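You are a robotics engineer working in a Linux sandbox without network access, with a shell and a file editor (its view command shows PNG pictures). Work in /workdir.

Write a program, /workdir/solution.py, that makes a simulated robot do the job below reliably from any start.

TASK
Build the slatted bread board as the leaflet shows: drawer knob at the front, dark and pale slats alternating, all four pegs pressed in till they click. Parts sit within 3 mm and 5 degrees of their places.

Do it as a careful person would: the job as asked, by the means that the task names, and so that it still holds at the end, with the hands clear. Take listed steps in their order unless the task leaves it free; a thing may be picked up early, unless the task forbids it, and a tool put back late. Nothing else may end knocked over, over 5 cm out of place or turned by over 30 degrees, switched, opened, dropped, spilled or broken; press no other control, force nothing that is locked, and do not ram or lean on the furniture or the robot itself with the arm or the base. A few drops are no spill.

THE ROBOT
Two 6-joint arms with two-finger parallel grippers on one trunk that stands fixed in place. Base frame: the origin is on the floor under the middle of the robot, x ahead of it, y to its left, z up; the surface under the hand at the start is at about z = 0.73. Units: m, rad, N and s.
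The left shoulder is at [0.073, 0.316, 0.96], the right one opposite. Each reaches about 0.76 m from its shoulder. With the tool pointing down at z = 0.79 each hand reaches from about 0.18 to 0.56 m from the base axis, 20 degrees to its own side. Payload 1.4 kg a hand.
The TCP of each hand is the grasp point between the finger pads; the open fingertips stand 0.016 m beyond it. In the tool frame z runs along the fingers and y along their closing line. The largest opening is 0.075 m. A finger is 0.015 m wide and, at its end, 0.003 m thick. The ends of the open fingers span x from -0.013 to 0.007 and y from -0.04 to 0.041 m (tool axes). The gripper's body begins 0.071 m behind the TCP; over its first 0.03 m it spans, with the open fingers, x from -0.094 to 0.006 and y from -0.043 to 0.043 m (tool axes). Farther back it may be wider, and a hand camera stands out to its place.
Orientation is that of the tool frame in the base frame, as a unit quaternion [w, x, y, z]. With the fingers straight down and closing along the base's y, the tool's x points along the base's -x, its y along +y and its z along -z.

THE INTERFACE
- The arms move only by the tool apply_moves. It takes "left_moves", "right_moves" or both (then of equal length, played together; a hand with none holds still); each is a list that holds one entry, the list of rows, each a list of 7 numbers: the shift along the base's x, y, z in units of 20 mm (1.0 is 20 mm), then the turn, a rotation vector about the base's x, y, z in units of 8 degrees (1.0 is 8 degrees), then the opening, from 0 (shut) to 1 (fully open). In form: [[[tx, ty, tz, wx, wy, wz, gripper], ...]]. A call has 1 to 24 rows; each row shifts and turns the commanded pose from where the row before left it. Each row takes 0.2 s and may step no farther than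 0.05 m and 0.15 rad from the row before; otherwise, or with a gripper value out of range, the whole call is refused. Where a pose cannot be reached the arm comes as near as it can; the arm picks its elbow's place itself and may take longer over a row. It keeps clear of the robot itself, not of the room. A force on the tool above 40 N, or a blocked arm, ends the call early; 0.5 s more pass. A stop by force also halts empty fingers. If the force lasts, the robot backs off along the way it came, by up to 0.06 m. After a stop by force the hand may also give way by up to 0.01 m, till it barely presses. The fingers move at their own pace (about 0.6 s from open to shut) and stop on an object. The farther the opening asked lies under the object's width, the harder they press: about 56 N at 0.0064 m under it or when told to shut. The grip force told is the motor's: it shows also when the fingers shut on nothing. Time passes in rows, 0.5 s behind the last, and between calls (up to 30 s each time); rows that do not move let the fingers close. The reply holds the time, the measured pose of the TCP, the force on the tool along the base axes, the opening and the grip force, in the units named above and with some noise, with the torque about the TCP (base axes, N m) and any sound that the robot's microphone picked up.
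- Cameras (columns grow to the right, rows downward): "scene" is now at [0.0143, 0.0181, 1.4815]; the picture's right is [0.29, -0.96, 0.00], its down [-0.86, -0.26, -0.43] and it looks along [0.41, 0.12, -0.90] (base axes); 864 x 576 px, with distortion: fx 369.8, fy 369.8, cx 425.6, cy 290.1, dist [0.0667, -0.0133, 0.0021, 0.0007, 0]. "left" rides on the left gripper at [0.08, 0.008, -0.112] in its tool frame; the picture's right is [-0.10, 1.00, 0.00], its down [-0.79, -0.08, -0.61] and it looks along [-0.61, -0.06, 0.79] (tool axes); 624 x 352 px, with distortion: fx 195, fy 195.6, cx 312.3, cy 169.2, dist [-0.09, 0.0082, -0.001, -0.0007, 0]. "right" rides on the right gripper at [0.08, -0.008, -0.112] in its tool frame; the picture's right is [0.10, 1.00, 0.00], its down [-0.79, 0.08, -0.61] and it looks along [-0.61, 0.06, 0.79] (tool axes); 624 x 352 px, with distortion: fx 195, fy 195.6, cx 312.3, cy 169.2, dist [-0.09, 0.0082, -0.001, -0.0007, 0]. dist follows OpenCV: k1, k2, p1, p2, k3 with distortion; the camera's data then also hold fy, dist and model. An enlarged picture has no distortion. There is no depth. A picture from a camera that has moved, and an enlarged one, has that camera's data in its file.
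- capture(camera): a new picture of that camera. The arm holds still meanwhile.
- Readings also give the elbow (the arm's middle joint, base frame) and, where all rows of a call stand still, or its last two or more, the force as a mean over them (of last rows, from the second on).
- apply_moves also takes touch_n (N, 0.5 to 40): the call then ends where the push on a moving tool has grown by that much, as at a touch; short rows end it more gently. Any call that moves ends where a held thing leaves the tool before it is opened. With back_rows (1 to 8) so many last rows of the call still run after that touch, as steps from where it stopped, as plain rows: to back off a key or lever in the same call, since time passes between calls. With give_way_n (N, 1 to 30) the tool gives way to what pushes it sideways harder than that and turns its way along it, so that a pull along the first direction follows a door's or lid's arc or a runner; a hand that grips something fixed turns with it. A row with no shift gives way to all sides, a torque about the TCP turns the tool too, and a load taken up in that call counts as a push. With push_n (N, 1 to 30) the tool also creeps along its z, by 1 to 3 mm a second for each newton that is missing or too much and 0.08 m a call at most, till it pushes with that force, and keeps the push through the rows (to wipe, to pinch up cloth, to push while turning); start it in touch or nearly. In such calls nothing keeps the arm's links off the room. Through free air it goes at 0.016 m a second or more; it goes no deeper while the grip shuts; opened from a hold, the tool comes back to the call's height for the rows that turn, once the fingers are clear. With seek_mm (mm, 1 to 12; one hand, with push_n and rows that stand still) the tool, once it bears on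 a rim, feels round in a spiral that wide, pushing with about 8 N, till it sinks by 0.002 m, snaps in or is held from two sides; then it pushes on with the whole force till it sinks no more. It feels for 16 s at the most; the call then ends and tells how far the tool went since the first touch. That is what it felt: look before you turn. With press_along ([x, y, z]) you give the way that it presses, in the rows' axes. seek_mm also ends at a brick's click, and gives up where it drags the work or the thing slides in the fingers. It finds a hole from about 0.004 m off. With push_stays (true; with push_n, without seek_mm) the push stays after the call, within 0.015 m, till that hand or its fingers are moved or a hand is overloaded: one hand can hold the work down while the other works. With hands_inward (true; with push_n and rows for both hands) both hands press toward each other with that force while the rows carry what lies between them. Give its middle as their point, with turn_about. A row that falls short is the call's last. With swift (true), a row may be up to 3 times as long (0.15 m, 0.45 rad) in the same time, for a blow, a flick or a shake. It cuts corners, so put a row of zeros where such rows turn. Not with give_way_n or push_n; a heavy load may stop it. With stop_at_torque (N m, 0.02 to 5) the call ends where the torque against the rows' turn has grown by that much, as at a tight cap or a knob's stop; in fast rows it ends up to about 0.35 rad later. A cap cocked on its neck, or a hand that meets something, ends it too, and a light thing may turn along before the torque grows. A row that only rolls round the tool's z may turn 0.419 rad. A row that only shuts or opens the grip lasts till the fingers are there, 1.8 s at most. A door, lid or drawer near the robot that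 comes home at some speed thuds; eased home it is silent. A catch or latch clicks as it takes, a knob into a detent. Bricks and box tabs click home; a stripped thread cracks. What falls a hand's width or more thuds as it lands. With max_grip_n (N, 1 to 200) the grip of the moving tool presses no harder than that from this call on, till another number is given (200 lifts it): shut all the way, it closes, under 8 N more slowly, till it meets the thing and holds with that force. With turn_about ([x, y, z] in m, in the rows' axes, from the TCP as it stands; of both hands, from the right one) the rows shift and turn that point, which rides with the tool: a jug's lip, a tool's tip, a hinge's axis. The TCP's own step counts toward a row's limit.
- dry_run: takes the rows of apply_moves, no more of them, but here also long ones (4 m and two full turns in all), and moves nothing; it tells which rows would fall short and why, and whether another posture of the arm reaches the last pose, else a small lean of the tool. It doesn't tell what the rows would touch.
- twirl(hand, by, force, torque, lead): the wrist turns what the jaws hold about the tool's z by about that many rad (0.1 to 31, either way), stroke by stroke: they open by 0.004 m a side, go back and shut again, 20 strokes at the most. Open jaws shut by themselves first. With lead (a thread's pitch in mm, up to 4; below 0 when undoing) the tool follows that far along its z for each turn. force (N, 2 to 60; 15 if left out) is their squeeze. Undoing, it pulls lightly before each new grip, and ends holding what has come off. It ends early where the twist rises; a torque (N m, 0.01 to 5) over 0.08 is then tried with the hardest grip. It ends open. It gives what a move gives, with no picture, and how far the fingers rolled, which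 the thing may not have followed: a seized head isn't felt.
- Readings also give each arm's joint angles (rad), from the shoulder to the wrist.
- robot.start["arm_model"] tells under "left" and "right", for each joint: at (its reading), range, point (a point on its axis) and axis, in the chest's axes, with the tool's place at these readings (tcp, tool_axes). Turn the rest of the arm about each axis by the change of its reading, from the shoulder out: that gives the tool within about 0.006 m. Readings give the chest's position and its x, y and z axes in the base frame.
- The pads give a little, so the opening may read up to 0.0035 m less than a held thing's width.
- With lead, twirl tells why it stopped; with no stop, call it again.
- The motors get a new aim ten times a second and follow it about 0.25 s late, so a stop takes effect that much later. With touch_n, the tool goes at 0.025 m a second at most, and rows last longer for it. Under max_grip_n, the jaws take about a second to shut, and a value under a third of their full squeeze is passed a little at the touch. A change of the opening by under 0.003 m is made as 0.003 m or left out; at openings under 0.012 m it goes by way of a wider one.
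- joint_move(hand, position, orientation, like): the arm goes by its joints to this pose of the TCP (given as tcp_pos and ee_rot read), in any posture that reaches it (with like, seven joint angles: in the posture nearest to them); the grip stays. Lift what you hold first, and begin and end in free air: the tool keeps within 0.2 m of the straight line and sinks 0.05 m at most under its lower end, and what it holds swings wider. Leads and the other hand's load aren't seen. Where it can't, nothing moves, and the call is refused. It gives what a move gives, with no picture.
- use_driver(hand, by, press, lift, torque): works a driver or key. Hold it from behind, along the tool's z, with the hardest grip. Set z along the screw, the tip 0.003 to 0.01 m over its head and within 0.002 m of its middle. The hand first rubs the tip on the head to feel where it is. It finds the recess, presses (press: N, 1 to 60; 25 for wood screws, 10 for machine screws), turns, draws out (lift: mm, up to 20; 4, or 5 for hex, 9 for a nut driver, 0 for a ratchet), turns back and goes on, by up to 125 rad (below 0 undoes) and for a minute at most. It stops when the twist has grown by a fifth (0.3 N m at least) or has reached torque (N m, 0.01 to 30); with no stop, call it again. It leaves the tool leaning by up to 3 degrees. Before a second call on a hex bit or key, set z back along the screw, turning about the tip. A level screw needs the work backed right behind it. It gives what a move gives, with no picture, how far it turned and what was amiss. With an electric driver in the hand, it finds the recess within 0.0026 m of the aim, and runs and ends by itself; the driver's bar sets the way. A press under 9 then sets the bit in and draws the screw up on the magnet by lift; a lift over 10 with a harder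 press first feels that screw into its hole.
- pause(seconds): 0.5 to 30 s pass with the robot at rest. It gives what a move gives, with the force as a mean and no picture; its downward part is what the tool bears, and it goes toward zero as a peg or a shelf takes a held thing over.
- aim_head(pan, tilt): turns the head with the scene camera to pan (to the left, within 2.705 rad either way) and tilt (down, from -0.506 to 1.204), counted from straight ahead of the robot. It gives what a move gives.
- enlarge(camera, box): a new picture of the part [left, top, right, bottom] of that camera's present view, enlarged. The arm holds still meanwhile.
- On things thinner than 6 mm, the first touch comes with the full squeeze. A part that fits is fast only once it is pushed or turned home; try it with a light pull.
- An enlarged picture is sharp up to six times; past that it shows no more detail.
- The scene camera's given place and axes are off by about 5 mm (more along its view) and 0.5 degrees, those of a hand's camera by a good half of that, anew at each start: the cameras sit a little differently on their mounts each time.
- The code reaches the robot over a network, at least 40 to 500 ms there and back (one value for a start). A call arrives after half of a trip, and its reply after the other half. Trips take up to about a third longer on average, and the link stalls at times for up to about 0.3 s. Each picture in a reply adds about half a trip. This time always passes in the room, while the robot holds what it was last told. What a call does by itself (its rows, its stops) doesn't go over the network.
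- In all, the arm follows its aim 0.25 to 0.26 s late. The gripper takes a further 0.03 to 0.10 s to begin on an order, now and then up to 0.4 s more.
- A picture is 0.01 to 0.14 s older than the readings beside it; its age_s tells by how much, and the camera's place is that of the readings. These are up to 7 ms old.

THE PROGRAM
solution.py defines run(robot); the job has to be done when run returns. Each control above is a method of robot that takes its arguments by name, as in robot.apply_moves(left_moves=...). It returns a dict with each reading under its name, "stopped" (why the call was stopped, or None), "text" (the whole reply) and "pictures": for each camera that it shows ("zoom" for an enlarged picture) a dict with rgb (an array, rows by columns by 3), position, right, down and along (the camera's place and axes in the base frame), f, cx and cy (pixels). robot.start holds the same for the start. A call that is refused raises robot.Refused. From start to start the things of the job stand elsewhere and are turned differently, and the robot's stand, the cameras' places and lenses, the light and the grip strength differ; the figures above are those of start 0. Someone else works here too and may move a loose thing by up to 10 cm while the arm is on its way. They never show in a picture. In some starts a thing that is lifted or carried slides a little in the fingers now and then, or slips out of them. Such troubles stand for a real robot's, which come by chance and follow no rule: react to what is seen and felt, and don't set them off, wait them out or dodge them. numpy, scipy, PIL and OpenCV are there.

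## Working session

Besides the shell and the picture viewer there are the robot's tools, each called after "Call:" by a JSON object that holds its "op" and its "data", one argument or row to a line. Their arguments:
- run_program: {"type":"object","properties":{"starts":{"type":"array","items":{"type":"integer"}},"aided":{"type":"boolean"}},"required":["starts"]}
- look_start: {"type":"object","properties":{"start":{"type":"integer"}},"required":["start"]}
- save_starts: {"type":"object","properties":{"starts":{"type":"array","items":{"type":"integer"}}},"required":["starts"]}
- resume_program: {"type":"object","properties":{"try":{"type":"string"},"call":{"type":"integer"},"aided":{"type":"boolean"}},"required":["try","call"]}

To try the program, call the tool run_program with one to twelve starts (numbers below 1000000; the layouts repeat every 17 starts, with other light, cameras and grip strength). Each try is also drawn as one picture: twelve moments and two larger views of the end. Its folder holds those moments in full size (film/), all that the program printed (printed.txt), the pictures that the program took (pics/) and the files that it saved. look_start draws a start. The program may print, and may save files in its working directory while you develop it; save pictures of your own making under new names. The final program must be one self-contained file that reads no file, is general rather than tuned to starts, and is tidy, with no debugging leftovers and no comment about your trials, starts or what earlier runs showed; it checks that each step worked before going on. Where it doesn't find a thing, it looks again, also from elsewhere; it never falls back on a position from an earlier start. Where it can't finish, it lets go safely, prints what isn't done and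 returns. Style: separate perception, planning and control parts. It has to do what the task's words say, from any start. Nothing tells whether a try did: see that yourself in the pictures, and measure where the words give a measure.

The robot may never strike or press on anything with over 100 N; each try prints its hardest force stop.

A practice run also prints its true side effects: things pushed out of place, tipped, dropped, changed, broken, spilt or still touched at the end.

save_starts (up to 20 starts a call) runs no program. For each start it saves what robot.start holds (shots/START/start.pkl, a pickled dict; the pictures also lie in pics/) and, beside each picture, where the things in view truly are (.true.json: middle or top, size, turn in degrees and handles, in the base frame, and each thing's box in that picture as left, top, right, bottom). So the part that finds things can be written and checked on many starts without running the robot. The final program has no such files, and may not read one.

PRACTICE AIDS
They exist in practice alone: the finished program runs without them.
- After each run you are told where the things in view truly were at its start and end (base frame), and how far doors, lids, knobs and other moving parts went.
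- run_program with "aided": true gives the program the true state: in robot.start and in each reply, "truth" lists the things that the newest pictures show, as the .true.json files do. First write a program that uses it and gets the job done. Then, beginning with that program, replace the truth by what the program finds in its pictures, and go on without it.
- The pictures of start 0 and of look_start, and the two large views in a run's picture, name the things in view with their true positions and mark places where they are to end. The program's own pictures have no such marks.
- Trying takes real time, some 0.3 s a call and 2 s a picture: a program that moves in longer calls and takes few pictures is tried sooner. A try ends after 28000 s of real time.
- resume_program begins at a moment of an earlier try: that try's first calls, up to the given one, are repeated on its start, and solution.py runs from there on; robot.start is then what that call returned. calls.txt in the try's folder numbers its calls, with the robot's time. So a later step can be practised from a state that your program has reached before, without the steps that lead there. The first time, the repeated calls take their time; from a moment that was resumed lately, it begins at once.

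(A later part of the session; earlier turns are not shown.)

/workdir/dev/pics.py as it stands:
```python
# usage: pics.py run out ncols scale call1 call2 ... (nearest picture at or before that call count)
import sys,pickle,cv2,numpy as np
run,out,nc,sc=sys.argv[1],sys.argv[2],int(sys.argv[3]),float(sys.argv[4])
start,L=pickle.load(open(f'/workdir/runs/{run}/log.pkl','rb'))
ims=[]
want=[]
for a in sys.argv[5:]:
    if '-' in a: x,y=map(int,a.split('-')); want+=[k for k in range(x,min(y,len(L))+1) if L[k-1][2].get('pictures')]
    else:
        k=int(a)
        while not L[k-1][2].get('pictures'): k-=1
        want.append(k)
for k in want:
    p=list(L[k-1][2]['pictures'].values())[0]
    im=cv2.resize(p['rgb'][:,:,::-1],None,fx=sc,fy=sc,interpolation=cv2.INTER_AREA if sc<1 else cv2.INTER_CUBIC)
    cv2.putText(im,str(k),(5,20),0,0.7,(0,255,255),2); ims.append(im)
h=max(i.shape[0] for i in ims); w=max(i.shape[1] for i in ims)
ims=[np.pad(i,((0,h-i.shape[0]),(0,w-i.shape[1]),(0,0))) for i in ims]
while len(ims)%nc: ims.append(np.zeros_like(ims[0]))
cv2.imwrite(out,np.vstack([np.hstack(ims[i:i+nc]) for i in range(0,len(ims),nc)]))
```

View /workdir/runs/021_start166/film.png

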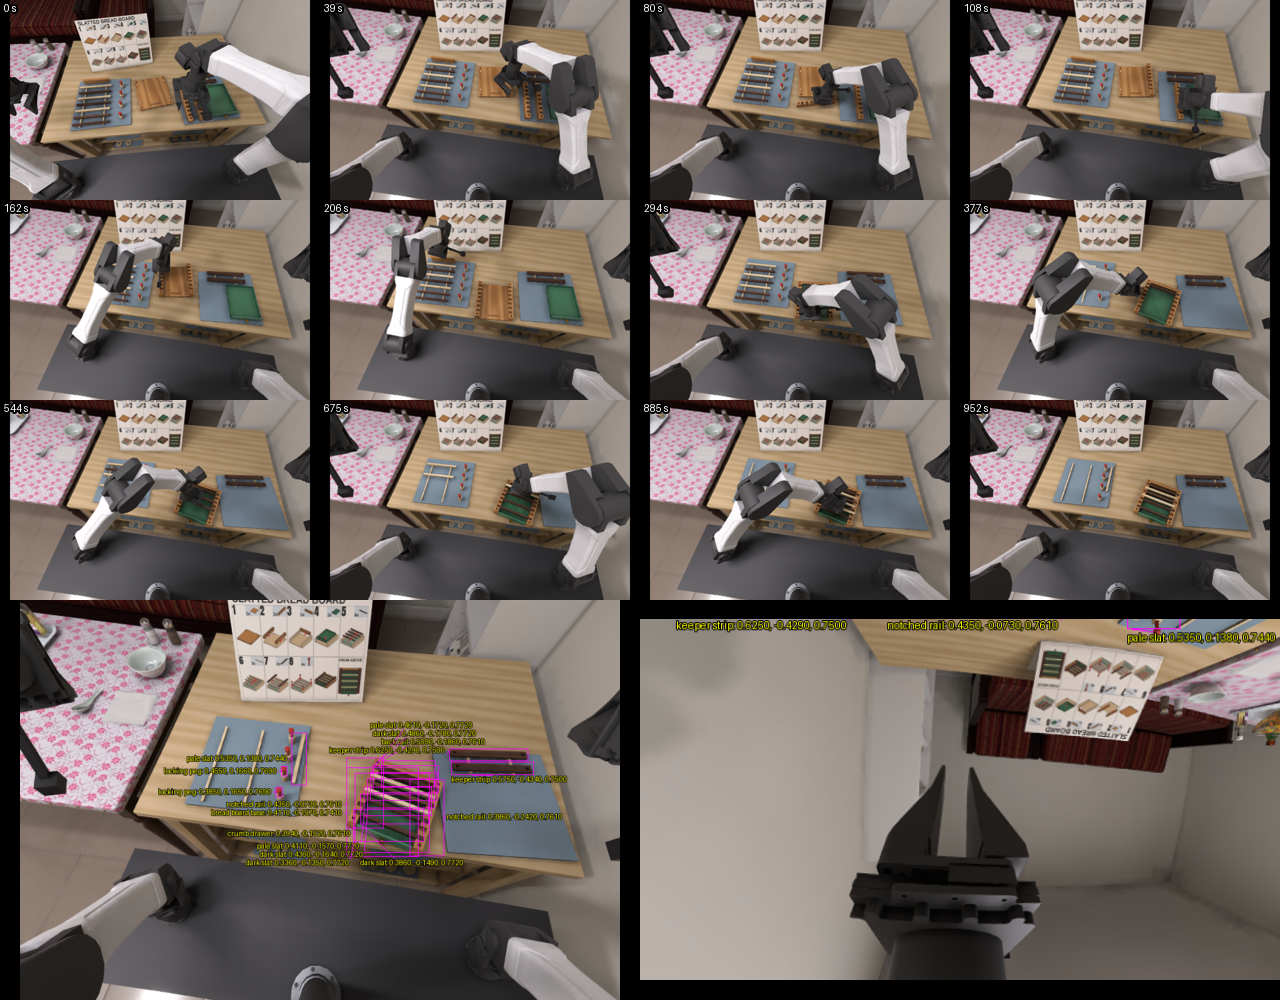

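```bash
cd /workdir && awk '$1>=190 && $1<=222' runs/021_start166/notes.txt | cut -c1-150; python3 - <<'E'
import pickle,numpy as np
S,L=pickle.load(open('runs/021_start166/log.pkl','rb'))
for k in range(192,221):
    n,kw,r=L[k]; T=r.get('truth',[])
    print(k+1,n[:5],r.get('time_s'),r.get('left_tcp_pos'),r.get('left_wrist_force'),[(t['name'][:5],t['centre'][:2],t['yaw']) for t in T if t['name'] in('bread board base','keeper strip')][:2],r.get('heard') or '')
E
```

```text
191 345 aimed [ 0.1 -0.7 -0.2  0.6 -0.6 -0.6]
193 353 felt [-0.1  0.1 -0.6 -1.1  0.1 -0.4]
194 353 held 1.00 [21] [-0.  -0.   0.  -0.  -0.9 -0.1]
194 353 gate 2.30 [ 0.9 -0.5 -1.1  1.  -0.4 -0.5  0.9 -0.4 -1.1]
196 357 MOVE dark slat 5 left 1.13 0 False w 12.00 p 15.00
198 362 seen dark 0.83 0.83 [-0.3 -0.6 -0.   0.   0.   0.1]
200 365 seen dark 0.92 0.92 [-0.  -0.1 -0.  -0.   0.  -0.1]
202 369 shut 11.00 [ 0.5 -0.6  0.  -0.2 -0.  -0. ]
204 371 held 1.00 [33] [-0.1 -0.2 -0.2 -0.2 -0.4  0.1]
206 377 look? 0.23 374 [ 5.5  3.9 -3.  -0.2  0.7 -0.4]
206 377 look? 0.21 386 [ 5.5  0.8 -1.1 -1.1  0.9 -0.4]
206 377 look? 0.22 380 [ 3.7  2.5 -0.8 -0.2  2.   0.4]
206 377 SETBACK the left camera doesn't show what it should
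210 388 held 0.42 [33] [ 0.2  0.1  0.3 -0.   0.5  0.1]
210 388 slid? 0.91 [33] [ 0.4  0.3 -3.  -0.1  7.   0. ]
213 394 STOP stopped in row 5 (left hand): the force on the tool changed by as much as was asked; the c
220 401 try 0.04
220 401 try 0.09
220 401 try 0.13
220 401 try 0.09
220 401 try 0.10
220 401 try 0.06
220 401 try 0.13
220 401 try 0.14
220 401 try 0.08
220 401 try 0.06
220 401 try 0.15
220 401 try 0.08
220 401 try 0.10
220 401 try 0.07
220 401 try 0.14
220 401 try 0.14
220 401 try 0.11
220 401 try 0.14
220 401 try 0.08
220 401 try 0.06
220 401 try 0.08
220 401 try 0.08
220 401 try 0.12
220 401 try 0.15
220 401 try 0.10
220 401 try 0.06
220 401 try 0.15
220 401 try 0.09
220 401 try 0.07
220 401 try 0.04
220 401 try 0.05
220 401 try 0.08
220 401 try 0.15
220 401 try 0.09
220 401 try 0.12
220 401 try 0.08
220 401 try 0.06
220 401 try 0.15
220 401 try 0.09
220 401 try 0.07
220 401 try 0.08
220 401 try 0.07
220 401 try 0.07
220 401 try 0.09
220 401 try 0.03
220 401 try 0.05
220 401 try 0.11
220 401 try 0.08
220 401 try 0.14
220 401 try 0.08
220 401 try 0.07
220 401 try 0.06
220 401 try 0.08
220 401 try 0.06
220 401 try 0.09
220 401 try 0.06
220 401 try 0.11
220 401 try 0.14
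220 401 try 0.12
220 401 try 0.15
220 401 try 0.07
220 401 try 0.10
220 401 try 0.09
220 401 try 0.06
220 401 try 0.07
220 401 try 0.05
220 401 try 0.06
220 401 try 0.10
220 401 try 0.05
220 401 try 0.05
220 401 try 0.06
220 401 try 0.06
220 401 try 0.15
220 401 try 0.14
220 401 try 0.11
220 401 try 0.07
220 401 try 0.10
220 401 try 0.07
220 401 try 0.16
220 401 try 0.05
220 401 try 0.08
220 401 try 0.05
220 401 try 0.12
220 401 try 0.05
220 401 try 0.08
220 401 try 0.06
220 401 try 0.18
220 401 try 0.07
220 401 try 0.12
220 401 try 0.10
220 401 try 0.07
220 401 try 0.13
220 401 try 0.11
220 401 try 0.08
220 401 try 0.13
220 401 try 0.08
220 401 try 0.18
220 401 try 0.06
220 401 try 0.11
220 401 try 0.15
220 401 try 0.08
220 401 try 0.04
220 401 try 0.10
220 401 try 0.06
220 401 try 0.12
220 401 try 0.06
220 401 try 0.10
220 401 try 0.09
220 401 try 0.11
220 401 try 0.11
220 401 try 0.07
220 401 try 0.13
220 401 try 0.08
220 401 try 0.07
220 401 try 0.09
220 401 try 0.05
220 401 try 0.07
220 401 try 0.22
220 401 try 0.09
220 401 try 0.05
220 401 try 0.15
220 401 try 0.12
220 401 try 0.15
220 401 try 0.08
220 401 try 0.10
220 401 try 0.09
220 401 try 0.17
220 401 try 0.04
220 401 try 0.07
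220 401 try 0.06
220 401 try 0.06
220 401 try 0.04
220 401 try 0.08
220 401 try 0.08
220 401 try 0.22
220 401 try 0.07
220 401 try 0.09
220 401 try 0.08
220 401 try 0.12
220 401 try 0.15
220 401 try 0.08
220 401 try 0.05
220 401 try 0.09
220 401 try 0.09
220 401 try 0.13
220 401 try 0.08
220 401 try 0.10
220 401 try 0.05
220 401 try 0.13
220 401 try 0.10
220 401 try 0.19
220 401 try 0.09
220 401 try 0.07
220 401 try 0.08
220 401 try 0.06
220 401 try 0.05
220 401 try 0.11
220 401 try 0.08
220 401 try 0.17
220 401 try 0.07
220 401 try 0.08
220 401 try 0.11
220 401 try 0.09
220 401 try 0.06
220 401 try 0.06
220 401 try 0.13
220 401 try 0.14
220 401 try 0.07
220 401 try 0.07
220 401 try 0.08
220 401 try 0.09
220 401 try 0.05
220 401 try 0.07
220 401 try 0.09
220 401 try 0.04
220 401 try 0.09
220 401 try 0.29
220 401 try 0.12
220 401 try 0.05
220 401 try 0.14
220 401 try 0.07
220 401 try 0.06
220 401 try 0.09
220 401 try 0.07
220 401 try 0.09
220 401 try 0.07
220 401 try 0.10
220 401 try 0.11
220 401 try 0.09
220 401 try 0.15
220 401 try 0.05
220 401 try 0.13
220 401 try 0.07
220 401 try 0.09
220 401 try 0.08
220 401 try 0.07
220 401 try 0.06
220 401 try 0.05
220 401 try 0.10
220 401 try 0.11
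220 401 try 0.27
220 401 try 0.11
220 401 try 0.13
220 401 try 0.14
220 401 try 0.14
220 401 try 0.08
220 401 try 0.11
220 401 try 0.06
220 401 try 0.09
220 401 try 0.07
220 401 try 0.06
220 401 try 0.06
220 401 try 0.07
220 401 try 0.06
220 401 try 0.17
220 401 try 0.09
220 401 try 0.07
220 401 try 0.06
220 401 try 0.11
220 401 try 0.12
220 401 try 0.09
220 401 try 0.17
220 401 try 0.06
220 401 try 0.13
220 401 try 0.08
220 401 try 0.08
220 401 try 0.07
220 401 try 0.05
220 401 try 0.05
220 401 try 0.05
220 401 try 0.13
220 401 try 0.10
220 401 try 0.07
220 401 try 0.09
220 401 try 0.16
220 401 try 0.13
220 401 try 0.12
220 401 try 0.06
220 401 try 0.11
220 401 try 0.05
220 401 try 0.08
220 401 try 0.06
220 401 try 0.07
220 401 try 0.05
220 401 try 0.10
220 401 try 0.08
220 401 try 0.07
220 401 try 0.05
220 401 try 0.11
220 401 try 0.12
220 401 try 0.07
220 401 try 0.06
220 401 try 0.05
220 401 try 0.08
220 401 try 0.08
220 401 try 0.10
220 401 try 0.08
220 401 try 0.05
220 401 try 0.09
220 401 try 0.07
220 401 try 0.07
220 401 try 0.05
220 401 try 0.05
220 401 try 0.06
220 401 try 0.08
220 401 try 0.10
220 401 try 0.05
220 401 try 0.09
220 401 try 0.13
220 401 try 0.39
220 401 try 0.14
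220 401 try 0.08
220 401 try 0.09
220 401 try 0.07
220 401 try 0.06
220 401 try 0.06
220 401 try 0.10
220 401 try 0.08
220 401 try 0.10
220 401 try 0.06
220 401 try 0.08
220 401 try 0.07
220 401 try 0.07
220 401 try 0.04
220 401 try 0.47
220 401 try 0.14
220 401 try 0.39
220 401 try 0.16
220 401 try 0.09
220 401 try 0.09
220 401 try 0.06
220 401 try 0.05
220 401 try 0.07
220 401 try 0.93
220 401 board 0.93 [130.2  -2.4  -0.    0.    0.  -19.7] [131.4  -1.4 -19.8]
220 401 check drawer 0.98 [ 0.1 -0.2  0.1]
220 401 check dark 1.00 [ 0.   0.  -0.2]
220 401 gone keeper [  0.1 266. ] 0 [ 589.7 -321.1  750.5]
220 401 gone keeper [  0.1 265. ] 0 [ 635.6 -318.4  750.5]
220 401 found keeper [ 579.9 -443.7  745.7] 8.94 [ 0.2  4.8 57.1]
220 401 found keeper [ 629.9 -438.5  745.7] 9.29 [ 0.3  4.8 57.1]
220 401 MOVE dark slat 5 left 7.47 0 True w 12.00 p 0.00
222 437 seen dark 0.92 0.92 [-0.4 -0.   0.   0.   0.  -0.1]
193 apply 353.4 [0.4803, 0.0157, 0.7828] [-0.5, 0.7, -0.2] [('bread', [0.403, -0.028], -86.0), ('keepe', [0.585, -0.323], 4.0)] 
194 enlar None None None [('bread', [0.403, -0.028], -86.0), ('keepe', [0.585, -0.323], 4.0)] 
195 apply 355.7 [0.4804, 0.0154, 0.7823] [-2.1, -0.2, 0.5] [('bread', [0.403, -0.028], -86.0), ('keepe', [0.585, -0.323], 4.0)] 
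196 apply 357.1 [0.4811, 0.0156, 0.7977] [-0.3, -0.9, -1.1] [('bread', [0.403, -0.028], -86.0), ('keepe', [0.585, -0.323], 4.0)] 
197 apply 362.2 [0.4006, 0.3594, 0.8077] [-0.3, -0.1, 0.4] [('bread', [0.403, -0.028], -86.0), ('keepe', [0.585, -0.323], 4.0)] 
198 enlar None None None [('bread', [0.403, -0.028], -86.0), ('keepe', [0.585, -0.323], 4.0)] 
199 apply 365.2 [0.3986, 0.3568, 0.7747] [-1.4, 0.2, 1.3] [('bread', [0.403, -0.028], -86.0), ('keepe', [0.585, -0.323], 4.0)] 
200 enlar None None None [('bread', [0.403, -0.028], -86.0), ('keepe', [0.585, -0.323], 4.0)] 
201 apply 367.8 [0.3989, 0.3573, 0.7614] [0.1, 0.2, 1.3] [('bread', [0.403, -0.028], -86.0), ('keepe', [0.585, -0.323], 4.0)] 
202 apply 369.1 [0.3979, 0.358, 0.7612] [0.5, -0.4, 0.3] [('bread', [0.403, -0.028], -86.0), ('keepe', [0.585, -0.323], 4.0)] 
203 apply 371.1 [0.399, 0.3579, 0.8041] [-0.1, -0.4, -0.6] [('bread', [0.403, -0.028], -86.0), ('keepe', [0.585, -0.323], 4.0)] 
204 enlar None None None [('bread', [0.403, -0.028], -86.0), ('keepe', [0.585, -0.323], 4.0)] 
205 apply 376.6 [0.4297, 0.0417, 0.8193] [-1.7, 12.3, 9.3] [('bread', [0.411, -0.157], -106.0), ('keepe', [0.575, -0.434], 5.0)] 
206 enlar None None None [('bread', [0.411, -0.157], -106.0), ('keepe', [0.575, -0.434], 5.0)] 
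207 apply 380.0 [0.4312, 0.0442, 0.82] [0.6, 3.1, 0.9] [('bread', [0.411, -0.157], -106.0), ('keepe', [0.575, -0.434], 5.0)] 
208 apply 382.4 [0.4283, 0.0383, 0.8508] [0.6, 0.5, -1.7] [('bread', [0.411, -0.157], -106.0), ('keepe', [0.575, -0.434], 5.0)] 
209 apply 388.1 [0.3785, 0.2228, 0.7761] [-1.8, 1.0, 2.1] [('bread', [0.411, -0.157], -106.0), ('keepe', [0.575, -0.434], 5.0)] 
210 enlar None None None [('bread', [0.411, -0.157], -106.0), ('keepe', [0.575, -0.434], 5.0)] 
211 apply 390.6 [0.3792, 0.224, 0.774] [-1.8, -0.8, 3.1] [('bread', [0.411, -0.157], -106.0), ('keepe', [0.575, -0.434], 5.0)] 
212 apply 391.7 [0.3801, 0.2245, 0.7741] [-1.3, -1.0, 0.5] [('bread', [0.411, -0.157], -106.0), ('keepe', [0.575, -0.434], 5.0)] 
213 apply 393.8 [0.3813, 0.2238, 0.7567] [1.0, -0.6, 3.3] [('bread', [0.411, -0.157], -106.0), ('keepe', [0.575, -0.434], 5.0)] 
214 apply 395.1 [0.3794, 0.2258, 0.756] [1.3, 0.5, 0.4] [('bread', [0.411, -0.157], -106.0), ('keepe', [0.575, -0.434], 5.0)] 
215 apply 396.6 [0.3791, 0.2257, 0.7745] [-0.2, -0.7, -0.6] [('bread', [0.411, -0.157], -106.0), ('keepe', [0.575, -0.434], 5.0)] 
216 apply 400.8 [0.3003, 0.4173, 1.1619] [0.4, -0.7, -0.9] [('bread', [0.411, -0.157], -106.0), ('keepe', [0.575, -0.434], 5.0)] 
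217 enlar None None None [('bread', [0.411, -0.157], -106.0), ('keepe', [0.575, -0.434], 5.0)] 
218 enlar None None None [('bread', [0.411, -0.157], -106.0), ('keepe', [0.575, -0.434], 5.0)] 
219 enlar None None None [('bread', [0.411, -0.157], -106.0), ('keepe', [0.575, -0.434], 5.0)] 
220 enlar None None None [('bread', [0.411, -0.157], -106.0), ('keepe', [0.575, -0.434], 5.0)] 
221 apply 436.9 [0.3853, 0.225, 0.7979] [1.7, 0.2, 0.5] [('bread', [0.411, -0.157], -106.0), ('keepe', [0.575, -0.434], 5.0)] 
```

```bash
cd /workdir && awk '$1>=378 && $1<=456' runs/021_start166/notes.txt | cut -c1-150 | grep -v "second\|seen base"; cd dev; (MAXK=460 timeout 500 python3 snap.py 021_start166 > ../tmp/a.txt 2>&1 &) 
```

```text
378 767 held 1.00 [20] [ 0.2  0.1  0.  -0.  -0.   0. ]
378 767 gate 2.30 [ 0.2 -0.3 -0.1  0.3 -0.3 -0.1  0.3 -0.3 -0.1]
380 771 MOVE pale slat 2 left 7.99 -15 False w 12.00 p 20.00
383 780 seen pale 0.91 0.89 [ 0.4 -0.3  0.   0.  -0.  -0. ]
385 782 seen pale 0.89 0.89 [ 0.1 -0.2 -0.   0.  -0.  -0. ]
387 786 shut 11.00 [-0.6 -0.6 -1.  -0.2 -0.   0. ]
389 788 held 0.78 [32] [ 1.1 -0.   0.2 -0.9 -0.3 -0.5]
393 798 held 0.79 [36 31] [ 0.   0.   0.1 -0.  -0.1  0. ]
397 804 held 0.87 [40 27] [ 0.   0.1  0.4  0.  -0.4  0.1]
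399 809 aimed [-0.1  0.  -0.7 -0.2  0.  -0.4]
401 818 felt [-1.4  0.6  5.5 -1.2  0.5  4. ]
402 818 held 1.00 [27] [ 0.1 -0.2  0.1 -0.   2.   0.1]
402 818 pivoted [0.2 1.1 9.4 0.  1.2 0.6]
406 824 held 0.79 [30 48] [ 0.4 -0.   0.1  0.  -0.1  0. ]
410 829 held 0.92 [39 48] [ 0.1  0.1  0.2  0.  -0.2  0. ]
411 834 aimed [-0.3 -0.   0.9 -0.3 -0.2  0.5]
413 842 felt [0.4 1.3 6.2 1.3 0.9 3.7]
414 842 held 0.96 [27] [-0.  -0.1  0.1  0.   1.4  0.1]
414 842 pivoted [0.9 0.2 9.2 0.2 0.4 2.1]
418 848 held 0.71 [32 34] [ 0.4  0.1  0.1  0.  -0.1  0. ]
421 852 held 0.87 [36 35] [ 0.   0.1  0.2  0.1  0.1 -0. ]
424 859 aimed [-0.1  0.3 -0.2  0.3 -0.  -0.6]
426 868 felt [-0.   2.2  6.1  0.3  2.   4. ]
427 868 held 0.96 [26] [-0.  -0.2  0.1  0.   0.8  0.1]
427 868 pivoted [0.8 1.9 8.9 0.6 1.8 3.3]
431 874 held 0.82 [29 53] [-0.  -0.1 -0.2  0.   0.5 -0.2]
434 878 held 0.91 [35 47] [0.  0.2 0.1 0.1 0.1 0.1]
437 885 aimed [ 1.5 -1.   0.5  1.2 -1.1  0.8]
439 893 felt [-1.2  1.1  5.7 -0.4  0.6  4.5]
440 893 held 0.96 [23] [ 0.  -0.1  0.1 -0.   1.6  0.1]
440 893 pivoted [0.1 1.1 9.1 1.1 0.7 2.4]
441 896 SETBACK the pale didn't go in
445 906 held 0.96 [27] [0.1 0.1 0.  0.  0.5 0.2]
455 920 try 0.91
455 920 try 0.91
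455 920 board 0.91 [-0.5 -2.2  0.   0.  -0.   0.5] [-0.5 -0.2  0. ]
455 920 check drawer 0.94 [ 0.7 -0.2  0.1]
455 920 check pale 1.00 [-0.2 -0.6 -0. ]
455 920 check pale 1.00 [ 0.1  0.8 -0.1]
455 920 SETBACK no way was found to fit the pale slat 2
```

```bash
cd /workdir && python3 - <<'E'
import pickle,numpy as np
np.set_printoptions(precision=1,suppress=True,linewidth=170)
S,L=pickle.load(open('runs/021_start166/log.pkl','rb'))
for k in range(201,211):
    n,kw,r=L[k]; T=r.get('truth',[])
    print(k+1,n[:5],r.get('left_tcp_pos'),r.get('left_ee_rot'),r.get('left_width'),[(t['centre'],t['yaw'],t['tilt'],t['foot_top_z']) for t in T if t['name']=='dark slat' and t['centre'][2]>0.775])
rows=np.array(L[204][1]['left_moves'][0]); p=np.array(L[202][2]['left_tcp_pos'])*1e3+np.cumsum(rows[:,:3],0)*20
print(np.c_[p,np.cumsum(rows[:,3:6],0)*8])
rows=np.array(L[180][1]['left_moves'][0]) if 'left_moves' in L[180][1] else None
print(L[204][2]['text'][:300])
E
cd dev; python3 pics.py 021_start166 ../tmp/a.png 3 1.0 204 206 210
```

```text
202 apply [0.3979, 0.358, 0.7612] [0.092, 0.688, 0.711, -0.112] 0.011 []
203 apply [0.399, 0.3579, 0.8041] [0.091, 0.689, 0.71, -0.113] 0.011 [([0.4, 0.326, 0.795], -89.0, 0, [0.788, 0.801])]
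204 enlar None None None [([0.4, 0.326, 0.795], -89.0, 0, [0.788, 0.801])]
205 apply [0.4297, 0.0417, 0.8193] [0.234, 0.658, 0.706, 0.123] 0.011 [([0.446, 0.016, 0.804], -73.0, 35, [0.775, 0.833])]
206 enlar None None None [([0.447, 0.016, 0.803], -74.0, 35, [0.775, 0.831])]
207 apply [0.4312, 0.0442, 0.82] [0.233, 0.652, 0.709, 0.131] 0.0108 [([0.447, 0.016, 0.804], -74.0, 35, [0.775, 0.833])]
208 apply [0.4283, 0.0383, 0.8508] [0.238, 0.658, 0.705, 0.115] 0.0108 [([0.441, 0.008, 0.834], -76.0, 34, [0.807, 0.861])]
209 apply [0.3785, 0.2228, 0.7761] [0.119, 0.135, 0.983, -0.032] 0.0108 []
210 enlar None None None []
211 apply [0.3792, 0.224, 0.774] [0.12, 0.131, 0.984, -0.032] 0.0108 []
[[399.  358.2 818.4  -0.    0.    0. ]
 [399.1 358.6 832.7  -0.    0.1   0.1]
 [400.5 339.3 832.9  -0.1  -1.4   0.2]
 [403.2 300.6 833.3  -0.2  -4.4   0.6]
 [406.1 262.1 833.7  -0.2  -7.4   0.9]
 [409.1 223.6 834.1  -0.3 -10.5   1.2]
 [412.1 185.  834.4  -0.2 -13.5   1.6]
 [415.1 146.4 834.8  -0.2 -16.7   1.9]
 [418.1 107.7 835.2  -0.2 -19.8   2.2]
 [421.   68.9 835.6  -0.2 -23.    2.6]
 [423.7  29.9 836.1  -0.1 -26.1   2.9]
 [425.   10.3 836.3  -0.1 -27.8   3.1]
 [424.8  10.1 824.2  -0.1 -27.8   3.1]
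 [424.7  10.  812.2  -0.1 -27.8   3.1]]
time_s: 376.6
left_tcp_pos: [0.4297, 0.0417, 0.8193]
left_ee_rot: [0.234, 0.658, 0.706, 0.123]
left_wrist_force: [-1.7, 12.3, 9.3]
left_torque: [-0.34, -0.23, 0.29]
left_width: 0.011
left_finger_force: 50.9
left_joint angles: [0.77, 0.571, 0.0, 1.861, 0.23, 1.819, -0.792]
left_elbow: [0.177, 0.1868,
```

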